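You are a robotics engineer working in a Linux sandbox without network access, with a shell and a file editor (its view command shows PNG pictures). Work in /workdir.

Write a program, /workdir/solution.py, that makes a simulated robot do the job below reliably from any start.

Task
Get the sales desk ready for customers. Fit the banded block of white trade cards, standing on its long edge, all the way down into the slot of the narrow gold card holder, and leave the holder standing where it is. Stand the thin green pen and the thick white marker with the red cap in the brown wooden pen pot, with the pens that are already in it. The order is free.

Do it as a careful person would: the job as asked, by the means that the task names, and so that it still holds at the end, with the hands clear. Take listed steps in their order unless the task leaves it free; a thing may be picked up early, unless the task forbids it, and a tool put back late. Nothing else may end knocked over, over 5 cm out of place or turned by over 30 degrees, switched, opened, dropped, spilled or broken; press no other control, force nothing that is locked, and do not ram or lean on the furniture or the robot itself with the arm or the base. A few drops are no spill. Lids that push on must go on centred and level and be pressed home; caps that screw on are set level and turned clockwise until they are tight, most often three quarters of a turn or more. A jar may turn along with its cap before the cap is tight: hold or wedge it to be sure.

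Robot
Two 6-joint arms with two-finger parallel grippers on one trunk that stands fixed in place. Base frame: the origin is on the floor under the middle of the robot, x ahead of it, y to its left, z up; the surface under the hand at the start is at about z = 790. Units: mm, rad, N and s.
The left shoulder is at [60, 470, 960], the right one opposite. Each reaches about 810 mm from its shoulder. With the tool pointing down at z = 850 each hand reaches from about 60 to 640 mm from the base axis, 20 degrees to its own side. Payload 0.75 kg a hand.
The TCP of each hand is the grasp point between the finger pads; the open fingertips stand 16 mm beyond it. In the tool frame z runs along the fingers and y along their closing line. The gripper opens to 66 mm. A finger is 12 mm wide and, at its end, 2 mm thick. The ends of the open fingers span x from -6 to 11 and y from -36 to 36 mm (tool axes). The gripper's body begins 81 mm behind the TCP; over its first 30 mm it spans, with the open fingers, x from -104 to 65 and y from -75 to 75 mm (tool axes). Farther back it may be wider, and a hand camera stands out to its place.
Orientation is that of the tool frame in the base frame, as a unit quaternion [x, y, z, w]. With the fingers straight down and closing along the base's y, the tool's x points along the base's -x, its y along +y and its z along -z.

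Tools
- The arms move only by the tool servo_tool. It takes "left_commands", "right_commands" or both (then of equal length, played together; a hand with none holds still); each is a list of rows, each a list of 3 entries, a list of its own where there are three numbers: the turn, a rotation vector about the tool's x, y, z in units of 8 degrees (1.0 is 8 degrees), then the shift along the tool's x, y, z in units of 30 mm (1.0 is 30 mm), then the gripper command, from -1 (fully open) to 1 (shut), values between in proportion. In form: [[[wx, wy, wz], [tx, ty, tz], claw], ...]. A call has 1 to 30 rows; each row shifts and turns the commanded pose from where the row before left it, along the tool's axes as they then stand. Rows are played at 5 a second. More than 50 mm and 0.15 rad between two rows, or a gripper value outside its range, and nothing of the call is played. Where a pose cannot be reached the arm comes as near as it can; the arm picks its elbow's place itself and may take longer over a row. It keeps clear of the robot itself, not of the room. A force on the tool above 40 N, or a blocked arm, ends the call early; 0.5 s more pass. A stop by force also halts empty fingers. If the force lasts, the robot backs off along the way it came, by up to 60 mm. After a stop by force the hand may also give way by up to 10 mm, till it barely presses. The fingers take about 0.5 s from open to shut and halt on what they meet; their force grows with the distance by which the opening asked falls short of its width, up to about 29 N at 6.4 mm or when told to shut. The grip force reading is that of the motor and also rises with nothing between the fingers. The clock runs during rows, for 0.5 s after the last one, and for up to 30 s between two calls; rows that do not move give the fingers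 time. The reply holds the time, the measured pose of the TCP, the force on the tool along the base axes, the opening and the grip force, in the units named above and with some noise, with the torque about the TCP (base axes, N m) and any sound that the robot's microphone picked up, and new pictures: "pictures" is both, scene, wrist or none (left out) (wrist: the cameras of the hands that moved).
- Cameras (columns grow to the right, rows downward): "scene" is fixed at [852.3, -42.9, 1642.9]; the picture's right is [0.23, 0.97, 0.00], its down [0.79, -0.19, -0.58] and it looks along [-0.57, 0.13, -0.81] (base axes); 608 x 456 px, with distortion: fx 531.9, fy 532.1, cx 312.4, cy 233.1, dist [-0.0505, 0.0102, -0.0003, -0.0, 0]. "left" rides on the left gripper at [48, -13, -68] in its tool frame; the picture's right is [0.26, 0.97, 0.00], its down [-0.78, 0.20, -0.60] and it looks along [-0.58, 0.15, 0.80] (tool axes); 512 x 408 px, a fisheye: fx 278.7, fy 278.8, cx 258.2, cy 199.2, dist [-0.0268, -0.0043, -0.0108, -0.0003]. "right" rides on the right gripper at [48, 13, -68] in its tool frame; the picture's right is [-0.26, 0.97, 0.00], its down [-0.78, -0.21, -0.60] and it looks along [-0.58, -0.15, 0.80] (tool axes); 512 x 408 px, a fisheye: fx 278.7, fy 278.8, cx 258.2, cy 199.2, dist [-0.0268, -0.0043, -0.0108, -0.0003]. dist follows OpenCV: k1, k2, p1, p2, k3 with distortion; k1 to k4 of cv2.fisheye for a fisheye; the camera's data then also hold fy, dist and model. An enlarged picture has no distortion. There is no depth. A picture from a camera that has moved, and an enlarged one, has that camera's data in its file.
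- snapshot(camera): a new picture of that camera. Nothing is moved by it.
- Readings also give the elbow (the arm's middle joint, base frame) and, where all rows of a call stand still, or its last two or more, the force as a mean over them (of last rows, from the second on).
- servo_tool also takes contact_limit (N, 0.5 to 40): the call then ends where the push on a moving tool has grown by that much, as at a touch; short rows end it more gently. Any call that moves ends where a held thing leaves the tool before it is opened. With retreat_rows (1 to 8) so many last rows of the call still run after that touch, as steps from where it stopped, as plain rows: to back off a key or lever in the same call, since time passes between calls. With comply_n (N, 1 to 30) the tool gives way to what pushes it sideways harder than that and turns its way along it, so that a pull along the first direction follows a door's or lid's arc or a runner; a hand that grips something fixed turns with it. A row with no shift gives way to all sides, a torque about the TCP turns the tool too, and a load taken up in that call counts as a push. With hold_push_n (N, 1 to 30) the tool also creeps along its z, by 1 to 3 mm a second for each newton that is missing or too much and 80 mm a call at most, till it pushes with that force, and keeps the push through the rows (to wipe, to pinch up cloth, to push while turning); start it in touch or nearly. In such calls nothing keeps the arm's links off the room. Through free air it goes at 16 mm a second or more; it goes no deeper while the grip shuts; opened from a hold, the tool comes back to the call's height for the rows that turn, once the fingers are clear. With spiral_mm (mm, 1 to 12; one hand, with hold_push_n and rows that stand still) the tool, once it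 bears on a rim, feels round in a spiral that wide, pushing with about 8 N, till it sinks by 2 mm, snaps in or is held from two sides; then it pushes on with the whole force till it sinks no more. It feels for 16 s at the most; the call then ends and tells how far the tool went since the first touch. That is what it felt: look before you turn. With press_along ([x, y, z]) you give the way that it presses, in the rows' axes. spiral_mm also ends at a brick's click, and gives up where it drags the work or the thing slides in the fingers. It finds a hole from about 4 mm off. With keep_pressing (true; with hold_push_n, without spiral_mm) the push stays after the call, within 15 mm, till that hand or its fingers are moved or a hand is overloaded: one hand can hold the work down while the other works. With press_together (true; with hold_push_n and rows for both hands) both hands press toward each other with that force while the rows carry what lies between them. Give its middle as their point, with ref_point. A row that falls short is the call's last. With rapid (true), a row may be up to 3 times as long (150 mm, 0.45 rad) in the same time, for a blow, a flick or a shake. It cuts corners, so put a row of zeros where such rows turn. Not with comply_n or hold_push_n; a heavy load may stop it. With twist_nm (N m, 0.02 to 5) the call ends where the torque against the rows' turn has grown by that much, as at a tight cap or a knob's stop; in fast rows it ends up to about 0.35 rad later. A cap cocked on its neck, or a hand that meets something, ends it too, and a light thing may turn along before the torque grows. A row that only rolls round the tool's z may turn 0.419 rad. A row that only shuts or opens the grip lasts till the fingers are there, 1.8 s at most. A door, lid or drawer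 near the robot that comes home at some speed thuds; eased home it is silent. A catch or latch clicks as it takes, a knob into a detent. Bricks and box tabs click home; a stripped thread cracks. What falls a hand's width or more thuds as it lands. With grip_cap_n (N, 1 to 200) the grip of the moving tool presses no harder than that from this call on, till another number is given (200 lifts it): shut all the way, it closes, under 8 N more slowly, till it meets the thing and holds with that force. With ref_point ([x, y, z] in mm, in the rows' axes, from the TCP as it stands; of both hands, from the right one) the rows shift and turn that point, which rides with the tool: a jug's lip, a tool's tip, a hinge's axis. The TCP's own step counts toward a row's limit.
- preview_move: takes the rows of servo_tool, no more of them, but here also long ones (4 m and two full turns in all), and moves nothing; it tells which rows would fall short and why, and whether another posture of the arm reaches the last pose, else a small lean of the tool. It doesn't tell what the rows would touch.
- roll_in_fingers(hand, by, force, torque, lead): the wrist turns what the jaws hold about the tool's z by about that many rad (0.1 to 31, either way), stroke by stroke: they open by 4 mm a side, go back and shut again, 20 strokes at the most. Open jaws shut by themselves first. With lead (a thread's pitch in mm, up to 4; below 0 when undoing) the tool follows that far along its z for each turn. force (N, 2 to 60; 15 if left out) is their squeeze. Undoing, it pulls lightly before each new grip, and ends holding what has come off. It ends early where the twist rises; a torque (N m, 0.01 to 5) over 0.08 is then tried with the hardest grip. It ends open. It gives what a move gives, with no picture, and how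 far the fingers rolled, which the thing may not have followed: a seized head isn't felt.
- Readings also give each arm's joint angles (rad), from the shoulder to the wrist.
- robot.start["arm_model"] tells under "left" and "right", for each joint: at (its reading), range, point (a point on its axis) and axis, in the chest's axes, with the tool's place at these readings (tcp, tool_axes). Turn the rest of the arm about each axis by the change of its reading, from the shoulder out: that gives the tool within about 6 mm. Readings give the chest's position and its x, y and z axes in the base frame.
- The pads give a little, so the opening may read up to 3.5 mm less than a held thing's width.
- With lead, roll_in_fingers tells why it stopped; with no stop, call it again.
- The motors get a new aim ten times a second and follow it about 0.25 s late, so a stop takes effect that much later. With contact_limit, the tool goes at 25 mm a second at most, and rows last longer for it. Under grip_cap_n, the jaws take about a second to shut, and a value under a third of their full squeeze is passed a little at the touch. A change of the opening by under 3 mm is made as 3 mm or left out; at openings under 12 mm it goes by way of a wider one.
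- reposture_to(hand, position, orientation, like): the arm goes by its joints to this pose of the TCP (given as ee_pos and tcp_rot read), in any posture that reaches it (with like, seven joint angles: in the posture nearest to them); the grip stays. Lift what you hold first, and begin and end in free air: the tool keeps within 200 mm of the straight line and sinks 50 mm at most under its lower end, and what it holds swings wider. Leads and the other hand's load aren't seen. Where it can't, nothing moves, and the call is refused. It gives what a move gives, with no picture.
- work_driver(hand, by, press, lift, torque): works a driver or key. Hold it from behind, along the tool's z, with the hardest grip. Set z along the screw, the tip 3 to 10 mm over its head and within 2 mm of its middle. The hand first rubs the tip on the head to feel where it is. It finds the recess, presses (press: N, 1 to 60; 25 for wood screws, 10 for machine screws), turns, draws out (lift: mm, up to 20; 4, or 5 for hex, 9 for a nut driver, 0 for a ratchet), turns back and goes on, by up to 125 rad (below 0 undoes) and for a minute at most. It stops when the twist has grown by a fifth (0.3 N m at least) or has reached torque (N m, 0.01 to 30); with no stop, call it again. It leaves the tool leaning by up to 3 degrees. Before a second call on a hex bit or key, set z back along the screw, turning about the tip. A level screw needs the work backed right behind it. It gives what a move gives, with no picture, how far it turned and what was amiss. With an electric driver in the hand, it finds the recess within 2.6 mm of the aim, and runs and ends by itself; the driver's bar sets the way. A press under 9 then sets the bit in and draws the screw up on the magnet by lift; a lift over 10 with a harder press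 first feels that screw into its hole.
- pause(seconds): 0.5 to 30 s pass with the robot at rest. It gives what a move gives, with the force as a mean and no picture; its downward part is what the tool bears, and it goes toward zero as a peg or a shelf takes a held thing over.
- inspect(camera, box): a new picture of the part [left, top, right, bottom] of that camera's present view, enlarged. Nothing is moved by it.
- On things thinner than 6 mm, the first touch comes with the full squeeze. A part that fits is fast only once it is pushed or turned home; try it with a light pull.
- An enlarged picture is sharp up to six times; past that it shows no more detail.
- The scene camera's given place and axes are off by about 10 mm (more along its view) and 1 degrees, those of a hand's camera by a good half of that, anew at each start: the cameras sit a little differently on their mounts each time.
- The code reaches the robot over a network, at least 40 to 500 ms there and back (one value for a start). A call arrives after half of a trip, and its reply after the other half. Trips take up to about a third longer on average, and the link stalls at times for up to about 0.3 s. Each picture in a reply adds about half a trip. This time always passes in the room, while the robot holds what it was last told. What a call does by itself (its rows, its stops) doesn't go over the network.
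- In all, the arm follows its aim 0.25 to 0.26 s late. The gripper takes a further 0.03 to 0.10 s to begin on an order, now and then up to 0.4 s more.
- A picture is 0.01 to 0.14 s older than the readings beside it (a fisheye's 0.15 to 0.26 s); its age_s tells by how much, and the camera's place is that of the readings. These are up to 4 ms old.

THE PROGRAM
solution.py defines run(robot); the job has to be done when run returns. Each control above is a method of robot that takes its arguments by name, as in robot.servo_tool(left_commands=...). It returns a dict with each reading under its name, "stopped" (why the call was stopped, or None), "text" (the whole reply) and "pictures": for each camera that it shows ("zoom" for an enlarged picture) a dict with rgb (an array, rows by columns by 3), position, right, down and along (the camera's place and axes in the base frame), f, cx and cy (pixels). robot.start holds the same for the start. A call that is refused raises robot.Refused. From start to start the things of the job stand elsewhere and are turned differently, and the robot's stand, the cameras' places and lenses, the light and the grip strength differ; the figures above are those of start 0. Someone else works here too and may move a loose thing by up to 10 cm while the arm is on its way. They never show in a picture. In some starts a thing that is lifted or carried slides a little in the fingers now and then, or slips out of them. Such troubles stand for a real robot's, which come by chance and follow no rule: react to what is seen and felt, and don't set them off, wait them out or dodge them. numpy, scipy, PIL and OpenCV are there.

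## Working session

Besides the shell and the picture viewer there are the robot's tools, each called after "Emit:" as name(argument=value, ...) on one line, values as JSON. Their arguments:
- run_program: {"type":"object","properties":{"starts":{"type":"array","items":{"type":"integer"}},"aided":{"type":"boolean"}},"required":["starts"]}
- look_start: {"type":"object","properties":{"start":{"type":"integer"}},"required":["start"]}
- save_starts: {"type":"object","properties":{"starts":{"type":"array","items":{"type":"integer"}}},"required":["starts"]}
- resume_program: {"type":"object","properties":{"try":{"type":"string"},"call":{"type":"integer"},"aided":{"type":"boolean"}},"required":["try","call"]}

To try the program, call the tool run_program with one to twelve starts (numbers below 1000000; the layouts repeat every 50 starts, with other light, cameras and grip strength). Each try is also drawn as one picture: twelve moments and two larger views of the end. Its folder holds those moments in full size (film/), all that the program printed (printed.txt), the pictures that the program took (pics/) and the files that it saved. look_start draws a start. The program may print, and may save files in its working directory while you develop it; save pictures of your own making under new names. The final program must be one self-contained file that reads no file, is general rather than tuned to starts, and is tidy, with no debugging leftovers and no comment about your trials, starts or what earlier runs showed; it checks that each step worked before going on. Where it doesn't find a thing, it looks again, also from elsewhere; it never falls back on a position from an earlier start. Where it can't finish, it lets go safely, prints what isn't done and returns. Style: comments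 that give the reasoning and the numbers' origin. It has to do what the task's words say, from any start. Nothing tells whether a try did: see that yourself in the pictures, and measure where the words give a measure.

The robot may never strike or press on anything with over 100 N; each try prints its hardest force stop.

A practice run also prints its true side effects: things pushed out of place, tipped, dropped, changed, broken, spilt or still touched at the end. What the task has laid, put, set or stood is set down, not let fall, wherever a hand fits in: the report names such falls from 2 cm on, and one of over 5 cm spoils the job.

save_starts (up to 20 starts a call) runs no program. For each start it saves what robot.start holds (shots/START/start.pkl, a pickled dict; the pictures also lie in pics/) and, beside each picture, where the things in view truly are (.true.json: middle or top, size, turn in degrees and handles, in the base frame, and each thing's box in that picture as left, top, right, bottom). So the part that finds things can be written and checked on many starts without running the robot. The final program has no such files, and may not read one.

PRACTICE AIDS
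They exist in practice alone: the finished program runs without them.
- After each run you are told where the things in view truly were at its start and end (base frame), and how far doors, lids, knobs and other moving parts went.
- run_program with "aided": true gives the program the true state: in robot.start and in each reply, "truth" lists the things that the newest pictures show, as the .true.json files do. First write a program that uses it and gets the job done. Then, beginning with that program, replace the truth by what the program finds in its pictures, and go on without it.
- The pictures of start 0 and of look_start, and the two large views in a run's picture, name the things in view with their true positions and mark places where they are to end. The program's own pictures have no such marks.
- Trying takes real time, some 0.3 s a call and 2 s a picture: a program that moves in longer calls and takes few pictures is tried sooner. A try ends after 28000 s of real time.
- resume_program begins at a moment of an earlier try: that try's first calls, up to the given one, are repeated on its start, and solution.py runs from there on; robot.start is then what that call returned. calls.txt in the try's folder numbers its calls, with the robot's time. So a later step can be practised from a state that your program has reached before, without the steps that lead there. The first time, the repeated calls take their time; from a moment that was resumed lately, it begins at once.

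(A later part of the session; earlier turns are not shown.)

```bash
cd /workdir && cat src/10_geometry.py src/20_shapes.py
```

```text
"""Get the sales desk ready: cards into their holder, pen and marker into the pen pot.

The things are found by colour templates and then measured by fitting their edges. All measurements
go into one least-squares survey, which also yields the errors of the joint readings and of the camera
mounts, so that hands and things are known in one frame to a millimetre or two. Each thing is then
picked, measured again in the fingers, set down and checked. What one grasp can't bring to its place is
first put down where a better grasp, of either hand, can take it.

Units are mm and rad. A pose is a 4 x 4 matrix, in the base frame unless its name says otherwise.
"""
import itertools
from collections import Counter, namedtuple
from contextlib import suppress
from functools import cache

import cv2
import numpy as np
from scipy.linalg import block_diag
from scipy.ndimage import binary_fill_holes
from scipy.spatial import ConvexHull

DEG = np.pi / 180
DESK = 790.0  # height of the desk top, from the robot's description
OPEN = 66.0  # the widest opening of the fingers
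SIDES = ("left", "right")
CAMERAS = ("scene", *SIDES)
OTHER = {"left": "right", "right": "left"}


class Setback(Exception):
    """A step didn't work. The thing it concerns is looked for again and the step is planned anew."""


# ---------------------------------------------------------------------------------------------------
# Poses. Most helpers also take stacks of them.
# ---------------------------------------------------------------------------------------------------

def shift(x=0.0, y=0.0, z=0.0):
    pose = np.zeros((*np.broadcast(x, y, z).shape, 4, 4)) + np.eye(4)
    pose[..., 0, 3], pose[..., 1, 3], pose[..., 2, 3] = x, y, z
    return pose


def turn(axis, angle):
    """The pose that turns about the x, y or z axis."""
    i, j = {"x": (1, 2), "y": (2, 0), "z": (0, 1)}[axis]
    pose = np.zeros((*np.shape(angle), 4, 4)) + np.eye(4)
    pose[..., i, i] = pose[..., j, j] = np.cos(angle)
    pose[..., j, i] = np.sin(angle)
    pose[..., i, j] = -pose[..., j, i]
    return pose


def twist(vector):
    """The pose made of a rotation vector and a shift."""
    pose = shift(*vector[3:])
    pose[:3, :3] = cv2.Rodrigues(np.asarray(vector[:3], float))[0]
    return pose


def untwist(pose):
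    return np.r_[cv2.Rodrigues(np.ascontiguousarray(pose[:3, :3]))[0].ravel(), pose[:3, 3]]


def adjoint(pose):
    """Maps a small twist in the pose's own frame to the same motion in the base frame."""
    x, y, z = pose[:3, 3]
    result = np.zeros((6, 6))
    result[:3, :3] = result[3:, 3:] = pose[:3, :3]
    result[3:, :3] = np.array([[0, -z, y], [z, 0, -x], [-y, x, 0]]) @ pose[:3, :3]
    return result


def inverse(pose):
    result = pose.copy()
    result[..., :3, :3] = np.swapaxes(pose[..., :3, :3], -1, -2)
    result[..., :3, 3] = -(result[..., :3, :3] @ pose[..., :3, 3:])[..., 0]
    return result


def apply(pose, points):
    points = np.asarray(points)
    origin = pose[..., :3, 3] if points.ndim == 1 else pose[..., None, :3, 3]
    return points @ np.swapaxes(pose[..., :3, :3], -1, -2) + origin


def planar(x, y, yaw):
    return shift(x, y) @ turn("z", yaw)


def apart(a, b):
    """Distance and angle between two poses."""
    step = untwist(inverse(a) @ b)
    return np.linalg.norm(step[3:]), np.linalg.norm(step[:3])


def line(a, b, step):
    """Poses from a (left out) to b, at most `step` mm and a matching angle apart."""
    whole = untwist(inverse(a) @ b)
    count = int(max(np.linalg.norm(whole[3:]), 250 * np.linalg.norm(whole[:3])) / step) + 1
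    return np.array([a @ twist(whole * (k + 1) / count) for k in range(count)])


def unit(vectors):
    return vectors / (np.linalg.norm(vectors, axis=-1, keepdims=True) + 1e-12)


def wrap(angle):
    return (angle + np.pi) % (2 * np.pi) - np.pi


def ramp(value, zero, one):
    return np.clip((value - zero) / (one - zero), 0, 1)


def from_quaternion(quaternion, position):
    v, w = np.array(quaternion[:3], float), quaternion[3]
    return twist(np.r_[unit(v) * 2 * np.arctan2(np.linalg.norm(v), w), position])


def to_quaternion(pose):
    vector = untwist(pose)[:3]
    half = np.linalg.norm(vector) / 2
    return [*(unit(vector) * np.sin(half)).tolist(), float(np.cos(half))]


def grid(*axes):
    return np.stack(np.meshgrid(*axes, indexing="ij"), -1).reshape(-1, len(axes)).astype(float)


def around(half_width, step):
    count = int(half_width / step + 1e-9)
    return np.arange(-count, count + 1) * step


def circle(step):
    return np.arange(0, 360, step) * DEG


class Chain:
    """Kinematics of one arm: base turn, shoulder, elbow, then a roll-pitch-roll wrist."""

    REAL = [0, 1, 3, 4, 5, 6]  # the third of the seven readings is a joint that doesn't move

    def __init__(self, side, start):
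        model = start["arm_model"][side]
        points = np.array(model["point"])
        self.sign = np.sign(model["axis"][0][2])  # the arms are mirror images
        self.shoulder = points[1] + start["chest position"]
        upper = points[3] - points[1]
        self.upper = np.linalg.norm(upper)
        self.bend = np.arctan2(np.hypot(*upper[:2]), upper[2]) - model["at"][1]
        self.fore = np.linalg.norm(points[5] - points[3])
        self.hand = np.linalg.norm(model["tcp"] - points[5])
        self.low, self.high = np.array(model["range"])[self.REAL].T

    def frames(self, joints):
        """Poses of the six joints and of the tool."""
        q = np.moveaxis(joints, -1, 0)
        base = shift(*self.shoulder) @ turn("z", self.sign * q[0])
        shoulder = base @ turn("y", q[1] + self.bend)
        elbow = shoulder @ shift(z=self.upper) @ turn("y", q[2] - self.bend)
        fore = elbow @ turn("z", self.sign * q[3])
        wrist = fore @ shift(z=self.fore) @ turn("y", q[4])
        roll = wrist @ turn("z", self.sign * q[5])
        return base, shoulder, elbow, fore, wrist, roll, roll @ shift(z=self.hand)

    def tool(self, joints):
        return self.frames(joints)[-1]

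    def screws(self, frames):
        """One column per joint: the twist of the hand for a unit turn of that joint."""
        return np.array([adjoint(frame)[:, 1] if joint in (1, 2, 4) else adjoint(frame)[:, 2] * self.sign
                         for joint, frame in enumerate(frames[:6])]).T

    def solve(self, poses):
        """The two elbow-up postures for each tool pose, and how awkward each is (inf where it can't be had)."""
        wrist = poses[..., :3, 3] - poses[..., :3, 2] * self.hand - self.shoulder
        reach = np.linalg.norm(wrist, axis=-1)
        heading = np.arctan2(wrist[..., 1], wrist[..., 0])
        slope = np.arctan2(np.hypot(wrist[..., 0], wrist[..., 1]), wrist[..., 2])
        excess = self.upper ** 2 - self.fore ** 2
        upper = slope - np.arccos(np.clip((reach ** 2 + excess) / (2 * self.upper * reach), -1, 1))
        fore = slope + np.arccos(np.clip((reach ** 2 - excess) / (2 * self.fore * reach), -1, 1))
        m = turn("y", -fore) @ turn("z", -heading) @ poses
        postures = np.stack([np.stack([self.sign * heading, upper - self.bend, fore - upper + self.bend,
                                       self.sign * np.arctan2(flip * m[..., 1, 2], flip * m[..., 0, 2]),
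                                       flip * np.arccos(np.clip(m[..., 2, 2], -1, 1)),
                                       self.sign * np.arctan2(flip * m[..., 2, 1], -flip * m[..., 2, 0])], -1)
                             for flip in (1, -1)], -2)
        # A stretched elbow, a straight wrist and a joint near its stop leave no room for corrections.
        spare = (self.upper + self.fore - reach)[..., None]
        room = np.minimum(postures - self.low, self.high - postures).min(-1)
        cost = 3 * ramp(spare, 35, 4) ** 2 + 8 * ramp(spare, 12, 2) ** 2 + 3 * ramp(room, 0.35, 0.05) ** 2
        cost += 5 * ramp(abs(postures[..., 4]), 0.5, 0.15) ** 2 + 0.35 * abs(postures[..., 3])
        return postures, np.where((spare > 2) & (room > 0.03), cost, np.inf)

    def nearest(self, pose, joints):
        postures, _ = self.solve(pose)
        return postures[abs(postures - joints).sum(1).argmin()]

    def loads(self, joints):
        """Rough gravity torque (N m) on each joint, from three lumps of under a kilogram each."""
        frames = self.frames(joints)
        screws, torques = self.screws(frames), np.zeros(6)
        for last, mass, point in ((1, 0.8, [0, 0, 0.7 * self.upper]), (2, 0.9, [0, 0, 0.5 * self.fore]),
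                                  (5, 0.9, [-15, 0, 0.45 * self.hand])):
            x, y, _ = apply(frames[last], point)
            torques[:last + 1] -= 9.81e-3 * mass * (screws[5] + screws[0] * y - screws[1] * x)[:last + 1]
        return torques


# ---------------------------------------------------------------------------------------------------
# Shapes. The sizes were measured on enlarged pictures of the things.
# ---------------------------------------------------------------------------------------------------

PAINTS = ("gold", "band", "white", "red", "green", "brown", "dark", "any", "desk")
PAINT = {name: index for index, name in enumerate(PAINTS)}
MISS = PAINT["desk"]  # a ray that misses a shape is expected to see the desk


def box(x, y, z):
    return grid(x, y, z)


def rod(axis, start, end, radius, end_radius=None, sides=12):
    """Corners of a cylinder or cone along the x or z axis."""
    angles = (np.arange(sides) + 0.5) * 2 * np.pi / sides
    ring = np.c_[np.cos(angles), np.sin(angles)] * 2 / (1 + np.cos(np.pi / sides))
    ends = ((start, radius), (end, end_radius or radius))
    corners = np.vstack([np.c_[ring * r, np.full(sides, at)] for at, r in ends])
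    return corners if axis == "z" else corners[:, [2, 0, 1]]


def finger(side, gap, depths):
    """Corners of a finger between two distances from its tip, which is 10 x 1.4 mm and 16 mm past the TCP."""
    corners = [(x, side * (gap / 2 + y), 16 - d) for d in depths
               for x in (-2 - 0.32 * d, 8 + 0.21 * d) for y in (0.3 + 0.076 * d, 1.7 + 0.4 * d)]
    return np.array(corners)


class Solid:
    """A union of painted convex parts that can be ray-cast."""

    def __init__(self, parts):
        self.parts, self.paints = parts, np.array([PAINT[paint] for _, paint in parts])
        self.hulls = [ConvexHull(corners) for corners, _ in parts]
        self.planes = [np.unique(hull.equations.round(5), axis=0) for hull in self.hulls]

    def cast(self, eye, points):
        """Rays from `eye` through `points`: depth of the first hit (1 = at the point), its paint and normal."""
        ways = points - eye
        depth, paint = np.full(len(ways), np.inf), np.full(len(ways), MISS)
        normal = np.zeros_like(ways)
        for planes, part_paint in zip(self.planes, self.paints):
            closing = ways @ planes[:, :3].T
            closing[closing == 0] = 1e-12
            crossing = -(planes[:, :3] @ eye + planes[:, 3]) / closing
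            entries = np.where(closing < 0, crossing, -np.inf)
            entry = entries.max(1)
            hit = (entry > 0) & (entry < np.where(closing > 0, crossing, np.inf).min(1)) & (entry < depth)
            depth[hit], paint[hit] = entry[hit], part_paint
            normal[hit] = planes[entries[hit].argmax(1), :3]
        return depth, paint, normal


class Shape(Solid):
    """A solid that can be looked for: it has colour templates and sample points on its edges."""

    def __init__(self, parts, key, halo, spacing=3.0, round_about=None):
        super().__init__(parts)
        self.key, self.round_about = PAINT[key], round_about  # the axis (0 to 2) that a round thing turns about
        self.corners = np.vstack([corners for corners, _ in parts])
        self.low, self.high = self.corners.min(0), self.corners.max(0)
        self.middle = (self.low + self.high) / 2
        self.radius = np.linalg.norm(self.corners - self.middle, axis=1).max()
        edges = [edge for hull in self.hulls for edge in self._edge_samples(hull, spacing)]
        self.edge_points, self.edge_ways, self.edge_faces = (np.array(column) for column in zip(*edges))

        # Template rays aim at points spread through each part and a halo around it.
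        random = np.random.default_rng(0)
        spans = [(corners.min(0) - halo, corners.max(0) + halo) for corners, _ in parts]
        shares = np.array([np.prod(np.sort(high - low)[1:]) ** 0.7 for low, high in spans])
        counts = (shares / shares.sum() * 520).astype(int)
        self.targets = np.vstack([random.uniform(*span, (count, 3)) for span, count in zip(spans, counts)])
        self.target_paints = np.repeat(self.paints, counts)
        self.templates = {}

    @staticmethod
    def _edge_samples(hull, spacing):
        samples = []
        for face, neighbours in enumerate(hull.neighbors):
            for corner, other in enumerate(neighbours):
                normals = hull.equations[[face, other], :3]
                if face < other and normals[0] @ normals[1] < 0.999:
                    a, b = hull.points[np.delete(hull.simplices[face], corner)]
                    count = max(1, int(np.linalg.norm(b - a) / spacing))
                    samples += [(a + (b - a) * (k + 0.5) / count, unit(b - a), normals) for k in range(count)]
        return samples

    def template(self, eye):
        """Points, colour-map layers and weights that score how well a picture shows the shape from `eye`."""
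        distance = np.linalg.norm(eye - self.middle)
        key = (*np.round((eye - self.middle) / distance * 9).astype(int), round(np.log(distance) * 5))
        if key not in self.templates:
            depth, paint, _ = self.cast(eye, self.targets)
            hit = paint != MISS
            points = eye + (self.targets - eye) * np.where(hit, depth, 1)[:, None]
            counts = np.bincount(paint, minlength=len(PAINTS))
            counts[[MISS, PAINT["any"]]] = 0
            # Each paint counts by the root of its area, so that a narrow band or cap still has a say.
            weights = np.where(counts > 0, np.maximum(counts, 4) ** -0.5, 0)[paint]
            weights /= max(weights.sum(), 1e-9)
            weights[~hit] = 1 / max((~hit).sum(), 1)
            self.templates[key] = points, np.where(hit, paint, self.target_paints + len(PAINTS)), weights
        return self.templates[key]

    def edges(self, eye):
        """Edge samples that show from `eye`: points, directions, sideways steps, paints on either side."""
        sight = self.edge_points - eye
        facing = np.einsum("nkj,nj->nk", self.edge_faces, sight)
        sharp = (self.edge_faces[:, 0] * self.edge_faces[:, 1]).sum(1) < 0.6
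        keep = (facing.prod(1) < 0) | (sharp & (facing.min(1) < 0))
        points, ways, sight = self.edge_points[keep], self.edge_ways[keep], sight[keep]
        distance = np.linalg.norm(sight, axis=1)
        across = unit(np.cross(ways, sight))
        (depth_a, paint_a, normal_a), (depth_b, paint_b, normal_b) = (
            self.cast(eye, points + across * step) for step in (-0.4, 0.4))
        uncovered = (self.cast(eye, points)[0] - 1) * distance > -0.2
        step = abs(np.minimum(depth_a, 9) - np.minimum(depth_b, 9)) * distance > 5
        real = (paint_a != paint_b) | step | ((normal_a * normal_b).sum(1) < 0.6)
        keep = uncovered & real & (np.minimum(paint_a, paint_b) < PAINT["any"])
        return points[keep], ways[keep], across[keep], np.c_[paint_a, paint_b][keep]


# The holder is an open box with a taller plate on its +y wall. Origin: the middle of its underside.
HOLDER_FLOOR, HOLDER_RIM, HOLDER_TOP = 3.0, 30.0, 54.5
HOLDER_SLOT = 17.6  # half its width
HOLDER_PARTS = [box((-52.5, 52.5), (-20, -17.8), (0, HOLDER_RIM)), box((-52.5, 52.5), (17.8, 20), (0, HOLDER_RIM)),
                box((-52.5, -50.3), (-20, 20), (0, HOLDER_RIM)), box((50.3, 52.5), (-20, 20), (0, HOLDER_RIM)),
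                box((-52, 52), (17.4, 20), (HOLDER_RIM, HOLDER_TOP)), box((-52.5, 52.5), (-20, 20), (0, HOLDER_FLOOR))]
# The pot's origin is the middle of its underside, too.
POT_FLOOR, POT_RIM, POT_INSIDE, POT_OUTSIDE = 6.0, 115.0, 40.0, 48.0
# The cards and the two pens have their origin in their middle and their length along x.
SHAPES = {
    "holder": Shape([(part, "gold") for part in HOLDER_PARTS], "gold", 6),
    "pot": Shape([(rod("z", 0, POT_RIM, 45.7, sides=24), "brown"), (rod("z", 0, 10, POT_OUTSIDE, sides=24), "brown"),
                  (rod("z", POT_RIM - 1, POT_RIM + 0.05, POT_INSIDE, sides=24), "any")], "brown", 7, 5, 2),
    "cards": Shape([(box((-45, 45), (-10, 10), (-27, 27)), "white"),
                    (box((-45.3, 45.3), (-10.3, 10.3), (-15.5, -7.5)), "band")], "white", 6),
    "pen": Shape([(rod("x", -71, -62, 1.8), "any"), (rod("x", -62, -59, 3.5, 5), "green"),
                  (rod("x", -59, 19.5, 5), "green"), (rod("x", 19.5, 53, 4.7), "dark"),
                  (rod("x", 53, 71, 3.7, 0.5), "any")], "green", 5, 3, 0),
    "marker": Shape([(rod("x", -67.5, -59, 8.5), "red"), (rod("x", -59, 19.5, 8.5), "white"),
                     (rod("x", 19.5, 22, 8.7), "any"), (rod("x", 22, 63, 9), "red"),
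                     (rod("x", 63, 67.5, 9, 7), "red")], "red", 6, 3, 0),
}
# The monitor's origin is under its middle; its screen faces -x.
MONITOR = Shape([(box((-18, 18), (-275, 275), (65, 410)), "dark"), (box((-80, 80), (-110, 110), (0, 35)), "dark")],
                "dark", 30, 20)
# Only the last 28 mm of the open fingers have so simple a shape.
FINGERS = Shape([(finger(side, OPEN, depths), paint) for side in (-1, 1)
                 for depths, paint in (((0, 28), "dark"), ((28, 40), "any"))], "dark", 4, 1.0)
```

```bash
cd /workdir && cat src/30_vision.py src/40_survey.py
```

```text
# ---------------------------------------------------------------------------------------------------
# Pictures
# ---------------------------------------------------------------------------------------------------

# A shape's pose in a camera, with the share and the number of its edge samples that agree with it.
Fit = namedtuple("Fit", "pose bias information share count")


def sample(image, pixels):
    pixels = pixels.astype(np.float32)
    return cv2.remap(image, pixels[..., 0], pixels[..., 1], cv2.INTER_LINEAR, borderMode=cv2.BORDER_REPLICATE)


class View:
    """One picture with its lens and with the stances that the arms had when it was taken."""

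    def __init__(self, source, picture, stances):
        self.source, self.lens, self.stances, self.rgb = source, picture, stances, picture["rgb"]
        self.size = np.array(self.rgb.shape[1::-1])
        self.colours = self.layers = self.contrast = None

    def pixels(self, points):
        """Project points given in the camera's frame, by OpenCV's lens models."""
        lens, model = self.lens, self.lens.get("model")
        x, y, z = np.moveaxis(points, -1, 0)
        if model == "fisheye":
            radius = np.hypot(x, y) + 1e-9
            angle = np.minimum(np.arctan2(radius, z), 1.45)
            scale = angle * np.polyval([*lens["dist"][::-1], 1], angle ** 2) / radius
        else:
            scale = 1 / np.maximum(z, 1e-3)
            if model == "radial":
                square = np.minimum((x * x + y * y) * scale ** 2, 1.5)
                scale = scale * np.polyval([lens["dist"][4], lens["dist"][1], lens["dist"][0], 1], square)
        return np.stack([lens["f"] * x * scale + lens["cx"], lens.get("fy", lens["f"]) * y * scale + lens["cy"]], -1)

    def shows(self, pixels, border=0):
        return ((pixels >= border) & (pixels <= self.size - 1 - border)).all(-1)

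    def desk_colour(self, camera, known):
        """The desk's colour in this picture. With `known` from this camera, only similar pixels count."""
        spots = grid(np.arange(300, 700, 5), np.arange(-450, 350, 5), [DESK])
        pixels = self.pixels(apply(inverse(camera), spots))
        pixels = pixels[self.shows(pixels)].astype(int)
        values = self.rgb[pixels[:, 1], pixels[:, 0]].astype(float)
        values = values[(values.min(1) > 80) & (values.min(1) > 0.72 * values.max(1))]
        if known is not None:
            ratio = np.log(values / known)
            values = values[(abs(ratio[:, 0] - ratio[:, 1]) < 0.04) & (abs(ratio[:, 1] - ratio[:, 2]) < 0.05)]
        if len(values) >= 30:
            return np.median(values, axis=0)
        return known if known is not None else np.array([175.0, 190.0, 185.0])  # pale grey-green glass

    def classify(self, desk):
        """Rate each pixel for each paint. Colours are taken relative to the desk, which cancels the light."""
        rgb, desk = self.rgb.astype(np.float32), desk.astype(np.float32)
        logs = np.log((cv2.GaussianBlur(rgb, (0, 0), 0.7) + 10) / (desk + 10))
        light, warm, yellow = logs.max(2), logs[..., 0] - logs[..., 1], logs[..., 1] - logs[..., 2]
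        bright, grey = ramp(light, -0.65, -0.45), ramp(abs(yellow), 0.16, 0.10)
        # White paper is 7 to 10 % redder than the greenish desk, less so where the picture burns out.
        lit = np.minimum(desk * 1.25, 255) + 10
        redder = float(np.clip(np.log(lit[1] / lit[0]), 0.04, 0.09))
        paper = ramp(warm, 0.3 * redder, 0.7 * redder)
        ochre = ramp(warm, 0.0, 0.08) * ramp(warm, 1.15, 0.95)
        maps = {
            "gold": ochre * ramp(yellow, 0.25, 0.5) * ramp(light, -1.7, -1.3),
            "band": ochre * ramp(warm, 0.1, 0.2) * ramp(yellow, 0.1, 0.3) * ramp(light, -1.3, -0.9),
            "white": bright * ramp(yellow, 0.16, 0.10) * paper * ramp(warm, 0.28, 0.2),
            "red": ramp(warm, 0.45, 0.8) * ramp(yellow / np.maximum(warm, 0.1), 0.5, 0.3) * ramp(light, -1.6, -1.2),
            "green": ramp(warm, -0.12, -0.3) * ramp(yellow, 0.05, 0.2),
            "brown": ramp(warm, 0.14, 0.28) * ramp(yellow, -0.05, 0.05) * ramp(light, -0.3, -0.55)
            * ramp(yellow, 1.0, 0.75),
            "dark": ramp(light, -0.75, -1.1) * ramp(abs(warm - 0.05), 0.4, 0.25) * ramp(abs(yellow), 0.4, 0.25),
            "any": np.zeros_like(light),
            "desk": bright * grey * (1 - paper) * ramp(warm, -0.14, -0.08),
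        }
        # The pot's flanks are so dark that they have hardly any colour.
        maps["brown"] = np.maximum(maps["brown"], 0.55 * ramp(light, -0.6, -0.9) * ramp(warm, -0.2, -0.1)
                                   * ramp(yellow, -0.35, -0.25))
        self.colours = np.stack([(100 * maps[name]).astype(np.uint8) for name in PAINTS])  # in per cent
        # The cards' print is blue. From afar it blurs into a grey gap in the white, and the band into a
        # dark line with only a trace of its colour.
        square = np.ones((7, 7), np.uint8)
        blue = ramp(yellow, -0.15, -0.35) * ramp(warm, 0.05, -0.1)
        maps["white"] = np.maximum(cv2.morphologyEx(maps["white"], cv2.MORPH_CLOSE, square), 0.7 * blue)
        streak = ramp(cv2.morphologyEx(light, cv2.MORPH_BLACKHAT, square), 0.1, 0.25) * ramp(warm + yellow, 0.06, 0.12)
        maps["band"] = np.maximum(maps["band"], cv2.dilate(streak * bright, square[:3, :3]))
        # Inside a template the right paint counts for it and bare desk against it. Anything else may be
        # in front of the thing and counts little. In the halo, the thing's paint counts against it.
        inside = [(100 * maps[name] - (1 - maps[name]) * (15 + 85 * maps["desk"])).astype(np.int8) for name in PAINTS]
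        self.layers = np.pad([*inside, *-self.colours.astype(np.int8)], ((0, 0), (1, 1), (1, 1)))
        red, green, blue = np.moveaxis(rgb * (180 / desk), 2, 0)
        self.contrast = np.dstack([(red + green + blue) / 3, 2 * (red - green), green - blue])

    def paint(self, index, pixels):
        return sample(self.colours[index], pixels) / np.float32(100)

    def rate(self, points, layers):
        """How well the picture suits each of a template's points (in the camera's frame), from -1 to 1."""
        pixels = np.clip(self.pixels(points) + 1.5, 0, self.size + 1).astype(int)
        return self.layers[layers, pixels[..., 1], pixels[..., 0]] / np.float32(100)

    def match(self, shape, plane, rest, spots, yaw, template=None):
        """Template scores (1 = perfect) of a shape at `spots` of a plane, whose pose in the camera is given."""
        pose = plane @ planar(*spots.mean(0), yaw) @ rest
        points, layers, weights = template or shape.template(inverse(pose)[:3, 3])
        moves = (spots - spots.mean(0)) @ plane[:3, :2].T
        return self.rate(apply(pose, points).astype(np.float32) + moves[:, None].astype(np.float32), layers) @ weights

    def search(self, shape, plane, rest, spots, yaws, step, count, template=None):
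        """The best few distinct (score, x, y, yaw) of a shape on a plane, polished to about a millimetre."""
        distance = np.linalg.norm(apply(plane, [*spots.mean(0), 0]))
        tiles = np.floor(spots / max(15, 0.09 * distance))
        found = []
        for tile in np.unique(tiles, axis=0):
            group = spots[(tiles == tile).all(1)]
            for yaw in yaws:
                scores = self.match(shape, plane, rest, group, yaw, template)
                found.append((scores.max(), *group[scores.argmax()], yaw))
        seeds = []
        for seed in sorted(found, reverse=True)[:150]:
            if len(seeds) < count and all(np.hypot(seed[1] - s[1], seed[2] - s[2]) > 25
                                          or abs(wrap(seed[3] - s[3])) > 40 * DEG for s in seeds):
                seeds.append(seed)
        polished = []
        for best in seeds:
            for scale in (1, 0.6, 0.35, 0.2):
                group = grid(around(2, 1), around(2, 1)) * step * scale * 0.6 + best[1:3]
                tries = []
                for yaw in best[3] + (around(2, 1) * 4 * DEG * scale if len(yaws) > 1 else np.zeros(1)):
                    scores = self.match(shape, plane, rest, group, yaw, template)
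                    tries.append((scores.max(), *group[scores.argmax()], yaw))
                best = max(tries)
            polished.append(best)
        return sorted(polished, reverse=True)

    def likely(self, shape, plane, rest, spots):
        """Those spots near which the picture has some of the shape's main colour."""
        middles = apply(plane, np.c_[spots, np.zeros(len(spots))] + apply(rest, shape.middle) * [0, 0, 1])
        pixels = self.pixels(middles)
        away = cv2.distanceTransform(1 - cv2.erode((self.colours[shape.key] > 60).astype(np.uint8),
                                                   np.ones((2, 2), np.uint8)), cv2.DIST_L2, 3)
        near = np.clip(pixels, 0, self.size - 1)
        gap = away[near[:, 1].astype(int), near[:, 0].astype(int)] + np.linalg.norm(pixels - near, axis=1)
        return spots[gap * np.linalg.norm(middles, axis=1) / self.lens["f"] < 0.42 * shape.radius]

    def find_edges(self, shape, pose, window, hidden):
        """Look for each model edge within `window` mm: by paint while that is wide, by contrast at the end."""
        points, ways, across, paints = shape.edges(inverse(pose)[:3, 3])
        seen = apply(pose, points)
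        pixels = self.pixels(seen)
        keep = self.shows(pixels, 4) & (seen[:, 2] > 30)
        if hidden is not None:
            keep &= ~hidden(seen)
        if keep.sum() < 12:
            return None
        points, ways, across, paints, seen, pixels = (a[keep] for a in (points, ways, across, paints, seen, pixels))
        along = unit(self.pixels(apply(pose, points + 0.2 * ways)) - pixels)
        sideways = self.pixels(apply(pose, points + 0.2 * across)) - pixels
        normal = along[:, ::-1] * [1, -1]
        scale = (sideways * normal).sum(1) / 0.2  # pixels per mm
        normal, scale = normal * np.sign(scale)[:, None], np.maximum(abs(scale), 0.05)
        pitch = np.maximum(window * scale, 2.0) / 12
        offsets = np.arange(-12, 13) * pitch[:, None]
        line = pixels[:, None] + offsets[..., None] * normal[:, None]

        def paint_at(side, distance):
            spots = line + (2 * side - 1) * distance[:, None, None] * normal[:, None]
            values = np.zeros(offsets.shape, np.float32)
            for paint in np.unique(paints):
                rows = paints == paint
                signs = rows[:, side].astype(np.float32) - (rows[:, 1 - side] & ~rows[:, side])
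                values += self.paint(paint, spots) * signs[:, None]
            return values

        near = np.maximum(1.5 * pitch, 2.0)
        before, after = paint_at(0, near), paint_at(1, near)
        own = np.where(paints == MISS, 0, 1)
        backed = np.maximum(before * own[:, :1], after * own[:, 1:])
        outline = paints[:, :1] != paints[:, 1:]
        if window > 1.3:
            strength = (before + after) * (backed > 0.3) * outline
            enough = 0.5
        else:
            steps = sum(sample(self.contrast, line + (k * along + normal)[:, None])
                        - sample(self.contrast, line + (k * along - normal)[:, None]) for k in (-2, -1, 0, 1, 2))
            # An outline has its paint on one side only, a crease on both: that keeps close edges apart.
            fitting = np.where(outline, ramp(before + after, 0.1, 0.8), ramp(before + after, 1.2, 1.8))
            strength = np.linalg.norm(steps, axis=2) / 5 * (0.05 + 0.95 * fitting)
            strength *= backed.max(1, keepdims=True) > 0.3
            enough = 6
        best = (strength * np.exp(-0.5 * (np.arange(-12, 13) / 12) ** 2)).argmax(1)
        rows = np.arange(len(best))
        top = strength[rows, best]
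        # The edge lies in the middle of the hill around the best response.
        hill = np.maximum(strength - 0.7 * top[:, None], 0) * (abs(np.arange(25) - best[:, None]) <= 4)
        offset = (hill * offsets).sum(1) / (hill.sum(1) + 1e-9)
        good = (top > enough) & (best > 0) & (best < 24)
        # Faint creases, and samples with no trace of the thing or of the desk (they lie behind something),
        # aren't held against the fit.
        due = outline[:, 0] & (paints != PAINT["any"]).all(1)
        due &= np.maximum(backed.max(1), self.paint(MISS, line).min(1)) > 0.3
        return (points[good], (pixels + offset[:, None] * normal)[good], normal[good], scale[good]), (due | good).sum()

    def fit(self, shape, pose, spread, hidden=None, first=5.0):
        """Fit a shape's pose in the camera to its edges, from a guess that is good to `spread` (six sigmas).

        `hidden` tells which points in the camera's frame the robot covers. `first` is the widest window.
        """
        guess, prior = pose, np.diag(np.asarray(spread, float) ** -2)
        windows = [w for w in (14, 10, 7, 5, 3.5, 2.5, 1.7) if w <= first] + [1.2, 1.0, 0.9]
        for window in windows:
            result = self.find_edges(shape, pose, window, hidden)
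            if result is None or len(result[0][0]) < 10:
                if window > 1.3 and result is not None:
                    continue
                return None
            (points, pixels, normals, scale), expected = result
            sigma = np.maximum(0.25 * window, 0.5 / scale)
            for _ in range(3):
                seen = apply(pose, points)
                at = self.pixels(seen)
                misses = ((at - pixels) * normals).sum(1) / scale
                slopes = np.stack([((self.pixels(seen + 0.05 * pose[:3, k]) - at) * normals).sum(1)
                                   for k in range(3)], 1) / (0.05 * scale[:, None])
                jacobian = np.c_[np.cross(points, slopes), slopes]
                # Neighbouring samples err alike: all of them together count as about 40 measurements.
                weights = min(1, 40 / len(points)) / (sigma ** 2 + misses ** 2)
                information = jacobian.T @ (jacobian * weights[:, None])
                pull = jacobian.T @ (weights * misses) + prior @ untwist(inverse(guess) @ pose)
                pose = pose @ twist(-np.linalg.solve(information + prior, pull))
        agreeing = (abs(misses) < np.maximum(0.5, 1.0 / scale)).sum()
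        # The survey has its own prior, so the pull of this one is taken out of the result again.
        bias = np.linalg.solve(information + 0.05 * prior, -prior @ untwist(inverse(guess) @ pose))
        if shape.round_about is not None:
            information[shape.round_about] = information[:, shape.round_about] = 0
        return Fit(pose, bias, information, agreeing / expected, agreeing)




# ---------------------------------------------------------------------------------------------------
# The survey: one least-squares estimate of all that the readings and the camera data get wrong
# ---------------------------------------------------------------------------------------------------

# A pose known up to a small twist (its block of unknowns), in the room or riding on the hand of `side`.
Frame = namedtuple("Frame", "guess block side")
# An arm's joint readings, and the block of unknowns for the play that its joints have in this posture.
Stance = namedtuple("Stance", "joints play")
Sighting = namedtuple("Sighting", "camera thing stances fit weight")


def spread(degrees, millimetres):
    """Six sigmas, for the turns about and the shifts along a frame's axes."""
    return np.r_[np.broadcast_to(degrees, 3) * DEG, np.broadcast_to(millimetres, 3)]


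class Survey:
    def __init__(self, chains):
        self.chains, self.sightings = chains, []
        self.values, self.sigmas, self.covariance = np.zeros(0), np.zeros(0), np.zeros((0, 0))
        # Errors of this size in the six joints give the 2 to 6 degrees that the hand is said to be off.
        self.offsets = {side: self.block(np.array([1.2, 1.2, 1.2, 2.3, 2, 2.3]) * DEG) for side in SIDES}
        # The links also bend under their weight; the light wrist bends more per N m than the shoulder.
        self.sags = {side: self.block(np.array([0.01, 0.05, 0.05, 0.3, 0.3, 0.3]) * DEG) for side in SIDES}

    def block(self, sigmas):
        start = len(self.values)
        self.values, self.sigmas = np.r_[self.values, np.zeros(len(sigmas))], np.r_[self.sigmas, sigmas]
        self.covariance = block_diag(self.covariance, np.diag(np.square(sigmas)))
        return slice(start, len(self.values))

    def frame(self, guess, sigmas, side=None):
        return Frame(guess, self.block(sigmas), side)

    def play(self):
        return self.block(np.array([0.08, 0.08, 0.08, 0.25, 0.2, 0.5]) * DEG)

    def error(self, side, joints, play=None):
        """What has to be added to the joint readings to get the true angles."""
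        error = self.values[self.offsets[side]] + self.values[self.sags[side]] * self.chains[side].loads(joints)
        return error if play is None else error + self.values[play]

    def local(self, frame):
        return frame.guess @ twist(self.values[frame.block])

    def locate(self, frame, stances):
        """A frame's pose, and the twist by which each unknown moves it."""
        pose, slopes = self.local(frame), np.zeros((6, len(self.values)))
        if frame.side:
            chain, (joints, play) = self.chains[frame.side], stances[frame.side]
            frames = chain.frames(joints + self.error(frame.side, joints, play))
            slopes[:, self.offsets[frame.side]] = slopes[:, play] = chain.screws(frames)
            slopes[:, self.sags[frame.side]] = slopes[:, play] * chain.loads(joints)
            pose = frames[-1] @ pose
        slopes[:, frame.block] = adjoint(pose)
        return pose, slopes

    def relate(self, camera, thing, stances):
        """A thing's pose in a camera, and the twist, in the thing's axes, by which each unknown changes it."""
        (eye, eye_slopes), (pose, slopes) = self.locate(camera, stances), self.locate(thing, stances)
        return inverse(eye) @ pose, adjoint(inverse(pose)) @ (slopes - eye_slopes)

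    def expect(self, camera, thing, stances):
        """A thing's pose in a camera, with its six sigmas."""
        pose, slopes = self.relate(camera, thing, stances)
        return pose, np.sqrt(np.diag(slopes @ self.covariance @ slopes.T))

    def residual(self, sighting):
        pose, slopes = self.relate(sighting.camera, sighting.thing, sighting.stances)
        return untwist(inverse(sighting.fit.pose) @ pose) + sighting.fit.bias, slopes

    def sighting(self, camera, thing, stances, fit):
        # The shapes are good to about 0.3 mm and 0.3 degrees, and their size (hence the range) to 0.6 %.
        eye = inverse(fit.pose)[:3, 3]
        noise = np.diag(spread(0.3, 0.3) ** 2)
        noise[3:, 3:] += np.outer(eye, eye) * 0.006 ** 2
        weight = np.linalg.solve(np.eye(6) + fit.information @ noise, fit.information)
        return Sighting(camera, thing, stances, fit, weight)

    def surprise(self, sighting):
        """The squared distance, in sigmas, of a sighting from what the survey expects."""
        miss, slopes = self.residual(sighting)
        doubt = np.eye(6) + sighting.weight @ slopes @ self.covariance @ slopes.T
        return miss @ np.linalg.solve(doubt, sighting.weight @ miss)

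    def add(self, sighting):
        """Take a sighting in by Gauss-Newton steps. Those that disagree with the rest then count less."""
        self.sightings.append(sighting)
        for step in range(3):
            rows, weighted, misses = [], [], []
            for each in self.sightings:
                miss, slopes = self.residual(each)
                trust = 1 if step == 0 and each is sighting else 1 / (1 + (miss @ each.weight @ miss / 25) ** 2)
                rows.append(slopes * self.sigmas)
                weighted.append(trust * each.weight @ rows[-1])
                misses.append(miss)
            weighted = np.vstack(weighted)
            scaled = np.linalg.inv(np.vstack(rows).T @ weighted + np.eye(len(self.values)))
            self.values -= self.sigmas * (scaled @ (weighted.T @ np.concatenate(misses) + self.values / self.sigmas))
        self.covariance = scaled * np.outer(self.sigmas, self.sigmas)
```

```bash
cd /workdir && cat src/50_rig.py
```

```text
# ---------------------------------------------------------------------------------------------------
# Arms and cameras
# ---------------------------------------------------------------------------------------------------

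# Friction holds a joint until its command leads it by this much, and by 0.08 degrees more for each N m
# that it bears: half the width of the loops that the joints' readings show in slow moves to and fro.
DEAD_BAND = np.array([0.14, 0.51, 0.08, 0.18, 0.19, 0.14]) * DEG
LIMB = Solid([(rod("z", -30, 335, 42, sides=8), "dark")])  # what an upper arm or a forearm hides from a camera


@cache
def hand_solid(gap):
    """What a hand hides from a camera: the fingers, made a little stouter, their rail, a block and the wrist."""
    parts = [finger(side, max(gap - 2, 0), (0, 75)) * [1.1, 1.03, 1] + [0, 0, 1] for side in (-1, 1)]
    parts += [box((-28, 28), (-78, 78), (-108, -70)), box((-108, 0), (-27, 27), (-143, -98)), rod("z", -200, -98, 33)]
    return Solid([(part, "dark") for part in parts])


def hand_balls(*gaps):
    """Balls (x, y, z, radius) that cover a hand at these openings, as its outlines show it. It is a cross."""
    fingers = []
    for gap, depth, side in itertools.product(np.minimum(gaps, OPEN), (1, 4, 8, 13, 20, 28, 38, 50, 65), (-1, 1)):
        inner, outer = 0.3 + 0.076 * depth, 1.7 + 0.4 * depth
        radius = (outer - inner) / 2
        fingers += [(x, side * (gap / 2 + inner + radius), 16 - depth, radius)
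                    for x in np.linspace(-2 - 0.32 * depth + radius, 8 + 0.21 * depth - radius, 3)]
    rail = [*grid((-13, 13), np.linspace(-66, 66, 8), (-79, -96), [16]), *grid((-16, 16), (-25, 0, 25), [-93], [23])]
    block = [*grid((-92, -68), (-11, 11), (-112, -128), [19]), (-38, 0, -125, 26)]
    camera_and_wrist = [(50, 0, -82, 30), (0, 0, -125, 40), (0, 0, -160, 42), (0, 0, -205, 52)]
    return np.array(fingers + rail + block + camera_and_wrist)


def resample(chain, postures):
    """Postures along a path through `postures`, one for each row, which slow down toward every corner."""
    path = []
    for a, b in zip(postures, postures[1:]):
        shares = np.linspace(0, 1, 61)
        tools = chain.tool(a + shares[:, None] * (b - a))
        turns = np.linalg.norm(np.diff(tools[:, :3, :3], axis=0), axis=(1, 2)) / np.sqrt(2)
        lengths = np.maximum(np.linalg.norm(np.diff(tools[:, :3, 3], axis=0), axis=1), 270 * turns)
        lengths = np.r_[0, np.cumsum(np.maximum(lengths, 2.5 * abs(b - a).max()) + 1e-6)]
        # Steps grow from 8 to 30 mm (or 0.11 rad), well inside what a row may do.
        rate = 1 / np.minimum(30, 8 + 0.5 * np.minimum(lengths, lengths[-1] - lengths))
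        rows = np.r_[0, np.cumsum(np.diff(lengths) * (rate[1:] + rate[:-1]) / 2)]
        count = int(rows[-1]) + 1
        path += [a + share * (b - a) for share in np.interp(np.arange(1, count + 1) * rows[-1] / count, rows, shares)]


class Arm:
    """Moves one hand by its true pose, as the survey knows it."""

    def __init__(self, rig, side):
        self.rig, self.side, self.chain = rig, side, rig.survey.chains[side]
        self.play = rig.survey.play()
        self.aim = self.reading()  # the commanded pose, which the rows move on from
        self.lead = np.zeros(6)  # by how much each joint's command is ahead of it
        self.claw = -1.0

    def reading(self):
        return from_quaternion(self.rig.reply[f"{self.side}_tcp_rot"], self.rig.reply[f"{self.side}_ee_pos"])

    def joints(self):
        return np.array(self.rig.reply[f"{self.side}_joint angles"])[Chain.REAL]

    def gap(self):
        return self.rig.reply[f"{self.side}_finger_gap"]

    def error(self):
        return self.rig.survey.error(self.side, self.joints(), self.play)

    def posture(self):
        return self.joints() + self.error()

    def pose(self):
        return self.chain.tool(self.posture())

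    def command(self, poses):
        """Lead the commanded pose through `poses`, in rows within the limits of 50 mm and 0.15 rad."""
        poses = [pose for a, b in zip([self.aim, *poses], poses) for pose in line(a, b, 36)]
        for first in range(0, len(poses), 30):
            rows = []
            for pose in poses[first:first + 30]:
                step = (untwist(inverse(self.aim) @ pose) / np.repeat([8 * DEG, 30], 3)).round(6).tolist()
                rows.append([step[:3], step[3:], self.claw])
                self.aim = pose
            stopped = self.rig.call("servo_tool", **{f"{self.side}_commands": rows})["stopped"]
            if stopped:
                self.aim, self.lead = self.reading(), np.zeros(6)
                raise Setback(f"the {self.side} arm was stopped: {stopped}")

    def grip(self, gap):
        self.claw = float(np.clip(1 - 2 * gap / OPEN, -1, 1))
        self.command([self.aim] * 2)

    def relax(self):
        """Take the lead off the joints. Under it they would creep on by a millimetre a second."""
        if self.lead.any():
            joints, self.lead = self.chain.nearest(self.aim, self.joints()) - self.lead, np.zeros(6)
            self.command([self.chain.tool(joints)])

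    def follow(self, postures, learning, limit):
        """Play true postures, one a row, with each joint's command a dead band ahead of it.

        Of what each joint misses in the end, up to `limit`, the share `learning` is put down to the
        commanded pose not being where it was thought to be.
        """
        goals, leads = [self.joints()], []
        held, way, error = self.joints(), np.zeros(6), self.error()
        for posture in postures:
            goal = posture - self.rig.survey.error(self.side, posture - error, self.play)
            moving = abs(goal - held) > 0.06 * DEG  # one step of the readings
            way, held = np.where(moving, np.sign(goal - held), way), np.where(moving, goal, held)
            goals.append(goal)
            leads.append(way * (DEAD_BAND + 0.08 * DEG * abs(self.chain.loads(goal))))
        commands = np.array(goals) + [leads[0], *leads]  # the first row only takes up the slack
        self.command(self.chain.tool(commands))
        miss, self.lead = self.joints() - goals[-1], leads[-1]
        if abs(miss).max() < 0.5:
            self.aim = self.chain.tool(commands[-1] + learning * np.clip(miss, -limit, limit))
        else:
            # Passing a straight wrist, the arm has chosen the flipped posture.
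            self.rig.call("reposture_to", hand=self.side, position=self.aim[:3, 3].tolist(),
                          orientation=to_quaternion(self.aim), like=np.insert(goals[-1], 2, 0).tolist())

    def travel(self, postures):
        """Go through free air along true postures."""
        self.play = self.rig.survey.play()
        self.follow(resample(self.chain, [self.posture(), *postures]), 0.8, np.inf)

    def slide(self, target, step=7.0):
        """Move straight to a true pose. A hand that is held up must not learn to push much harder."""
        postures = [self.posture()]
        for pose in line(self.pose(), target, step):
            postures.append(self.chain.nearest(pose, postures[-1]))
        self.follow(postures[1:], 0.5, 0.6 * DEG)

    def above(self, target):
        return self.pose()[2, 3] - target[2, 3]

    def miss(self, target):
        """How far the hand is to the side of a pose. An angle counts by what it does at a pen's foot."""
        pose = self.pose()
        return max(np.linalg.norm((pose - target)[:2, 3]), 110 * apart(pose, target)[1])

    def settle(self, target, tolerance):
        """Line the hand up over a place. Each correction scatters by 1 to 2 mm, so it gets less fussy."""
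        for allowed in tolerance * np.array([1, 1.2, 1.5, 2]):
            if self.miss(target) < allowed and -3 < self.above(target) < 12:
                break
            self.slide(shift(z=np.clip(self.above(target), 0, 4)) @ target)

    def lower(self, target):
        """Go down in short stages, so that a hand that meets something can't press hard or stray far.

        The arm gives 1 mm for each 1.3 N, and a free hand ends within 2 or 3 mm of its aim.
        """
        stages = line(self.pose(), target, 20)
        for stage, slack in zip(stages, [4] * (len(stages) - 1) + [2]):
            self.slide(stage)
            if slack < self.above(stage) < 9:
                self.slide(stage)
            if self.above(stage) > 5 or self.miss(stage) > 8:
                self.rig.snags.append(target)
                raise Setback(f"the {self.side} hand is held up on its way down")


class Rig:
    """The two arms, the three cameras and the survey that ties them together."""

    def __init__(self, robot):
        self.robot, self.reply = robot, robot.start
        self.survey = Survey({side: Chain(side, robot.start) for side in SIDES})
        self.arms = {side: Arm(self, side) for side in SIDES}
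        self.cameras, self.desk_colours, self.first_views = {}, {}, {}
        self.snags = []  # the poses that a hand has failed to get down to
        for source in CAMERAS:
            picture = robot.start["pictures"][source]
            pose = shift(*picture["position"])
            left, _, right = np.linalg.svd(np.transpose([picture[axis] for axis in ("right", "down", "along")]))
            pose[:3, :3] = left @ right
            if source == "scene":
                self.cameras[source] = self.survey.frame(pose, spread(1.6, (12, 12, 20)))
            else:
                mount = inverse(self.arms[source].reading()) @ pose
                self.cameras[source] = self.survey.frame(mount, spread(0.7, (5, 5, 9)), source)
            self.first_views[source] = self.develop(source, picture)

    def call(self, name, **arguments):
        try:
            reply = getattr(self.robot, name)(**arguments)
        except self.robot.Refused as refusal:
            raise Setback(f"{name} was refused: {refusal}") from refusal
        if "left_ee_pos" in reply:
            self.reply = reply
        return reply

    def rest(self):
        """Bring both arms to a standstill. That also outlasts the age of a picture, up to 0.26 s."""
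        for arm in self.arms.values():
            arm.relax()

    def stances(self):
        return {side: Stance(arm.joints(), arm.play) for side, arm in self.arms.items()}

    def pose(self, frame, stances=None):
        return self.survey.locate(frame, stances or self.stances())[0]

    def develop(self, source, picture):
        view = View(source, picture, self.stances())
        colour = view.desk_colour(self.pose(self.cameras[source]), self.desk_colours.get(source))
        self.desk_colours.setdefault(source, colour)
        view.classify(colour)
        return view

    def snapshot(self, source):
        self.rest()
        return self.develop(source, self.call("snapshot", camera=source)["pictures"][source])

    def zoom(self, source, points):
        """An enlarged picture of the part of a camera's view that holds `points` (in the camera's frame)."""
        self.rest()
        whole = self.first_views[source]
        pixels = whole.pixels(points)
        low, high = np.maximum(pixels.min(0), 0), np.minimum(pixels.max(0), whole.size - 1)
        if (high - low).max() > 260:
            return self.snapshot(source)
        half = max((high - low).max() / 2, 40)  # six times is as far as enlarging helps
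        middle = np.clip((low + high) / 2, half, whole.size - 1 - half)
        corners = [int(value) for value in (*(middle - half), *(middle + half))]
        return self.develop(source, self.call("inspect", camera=source, box=corners)["pictures"]["zoom"])
```

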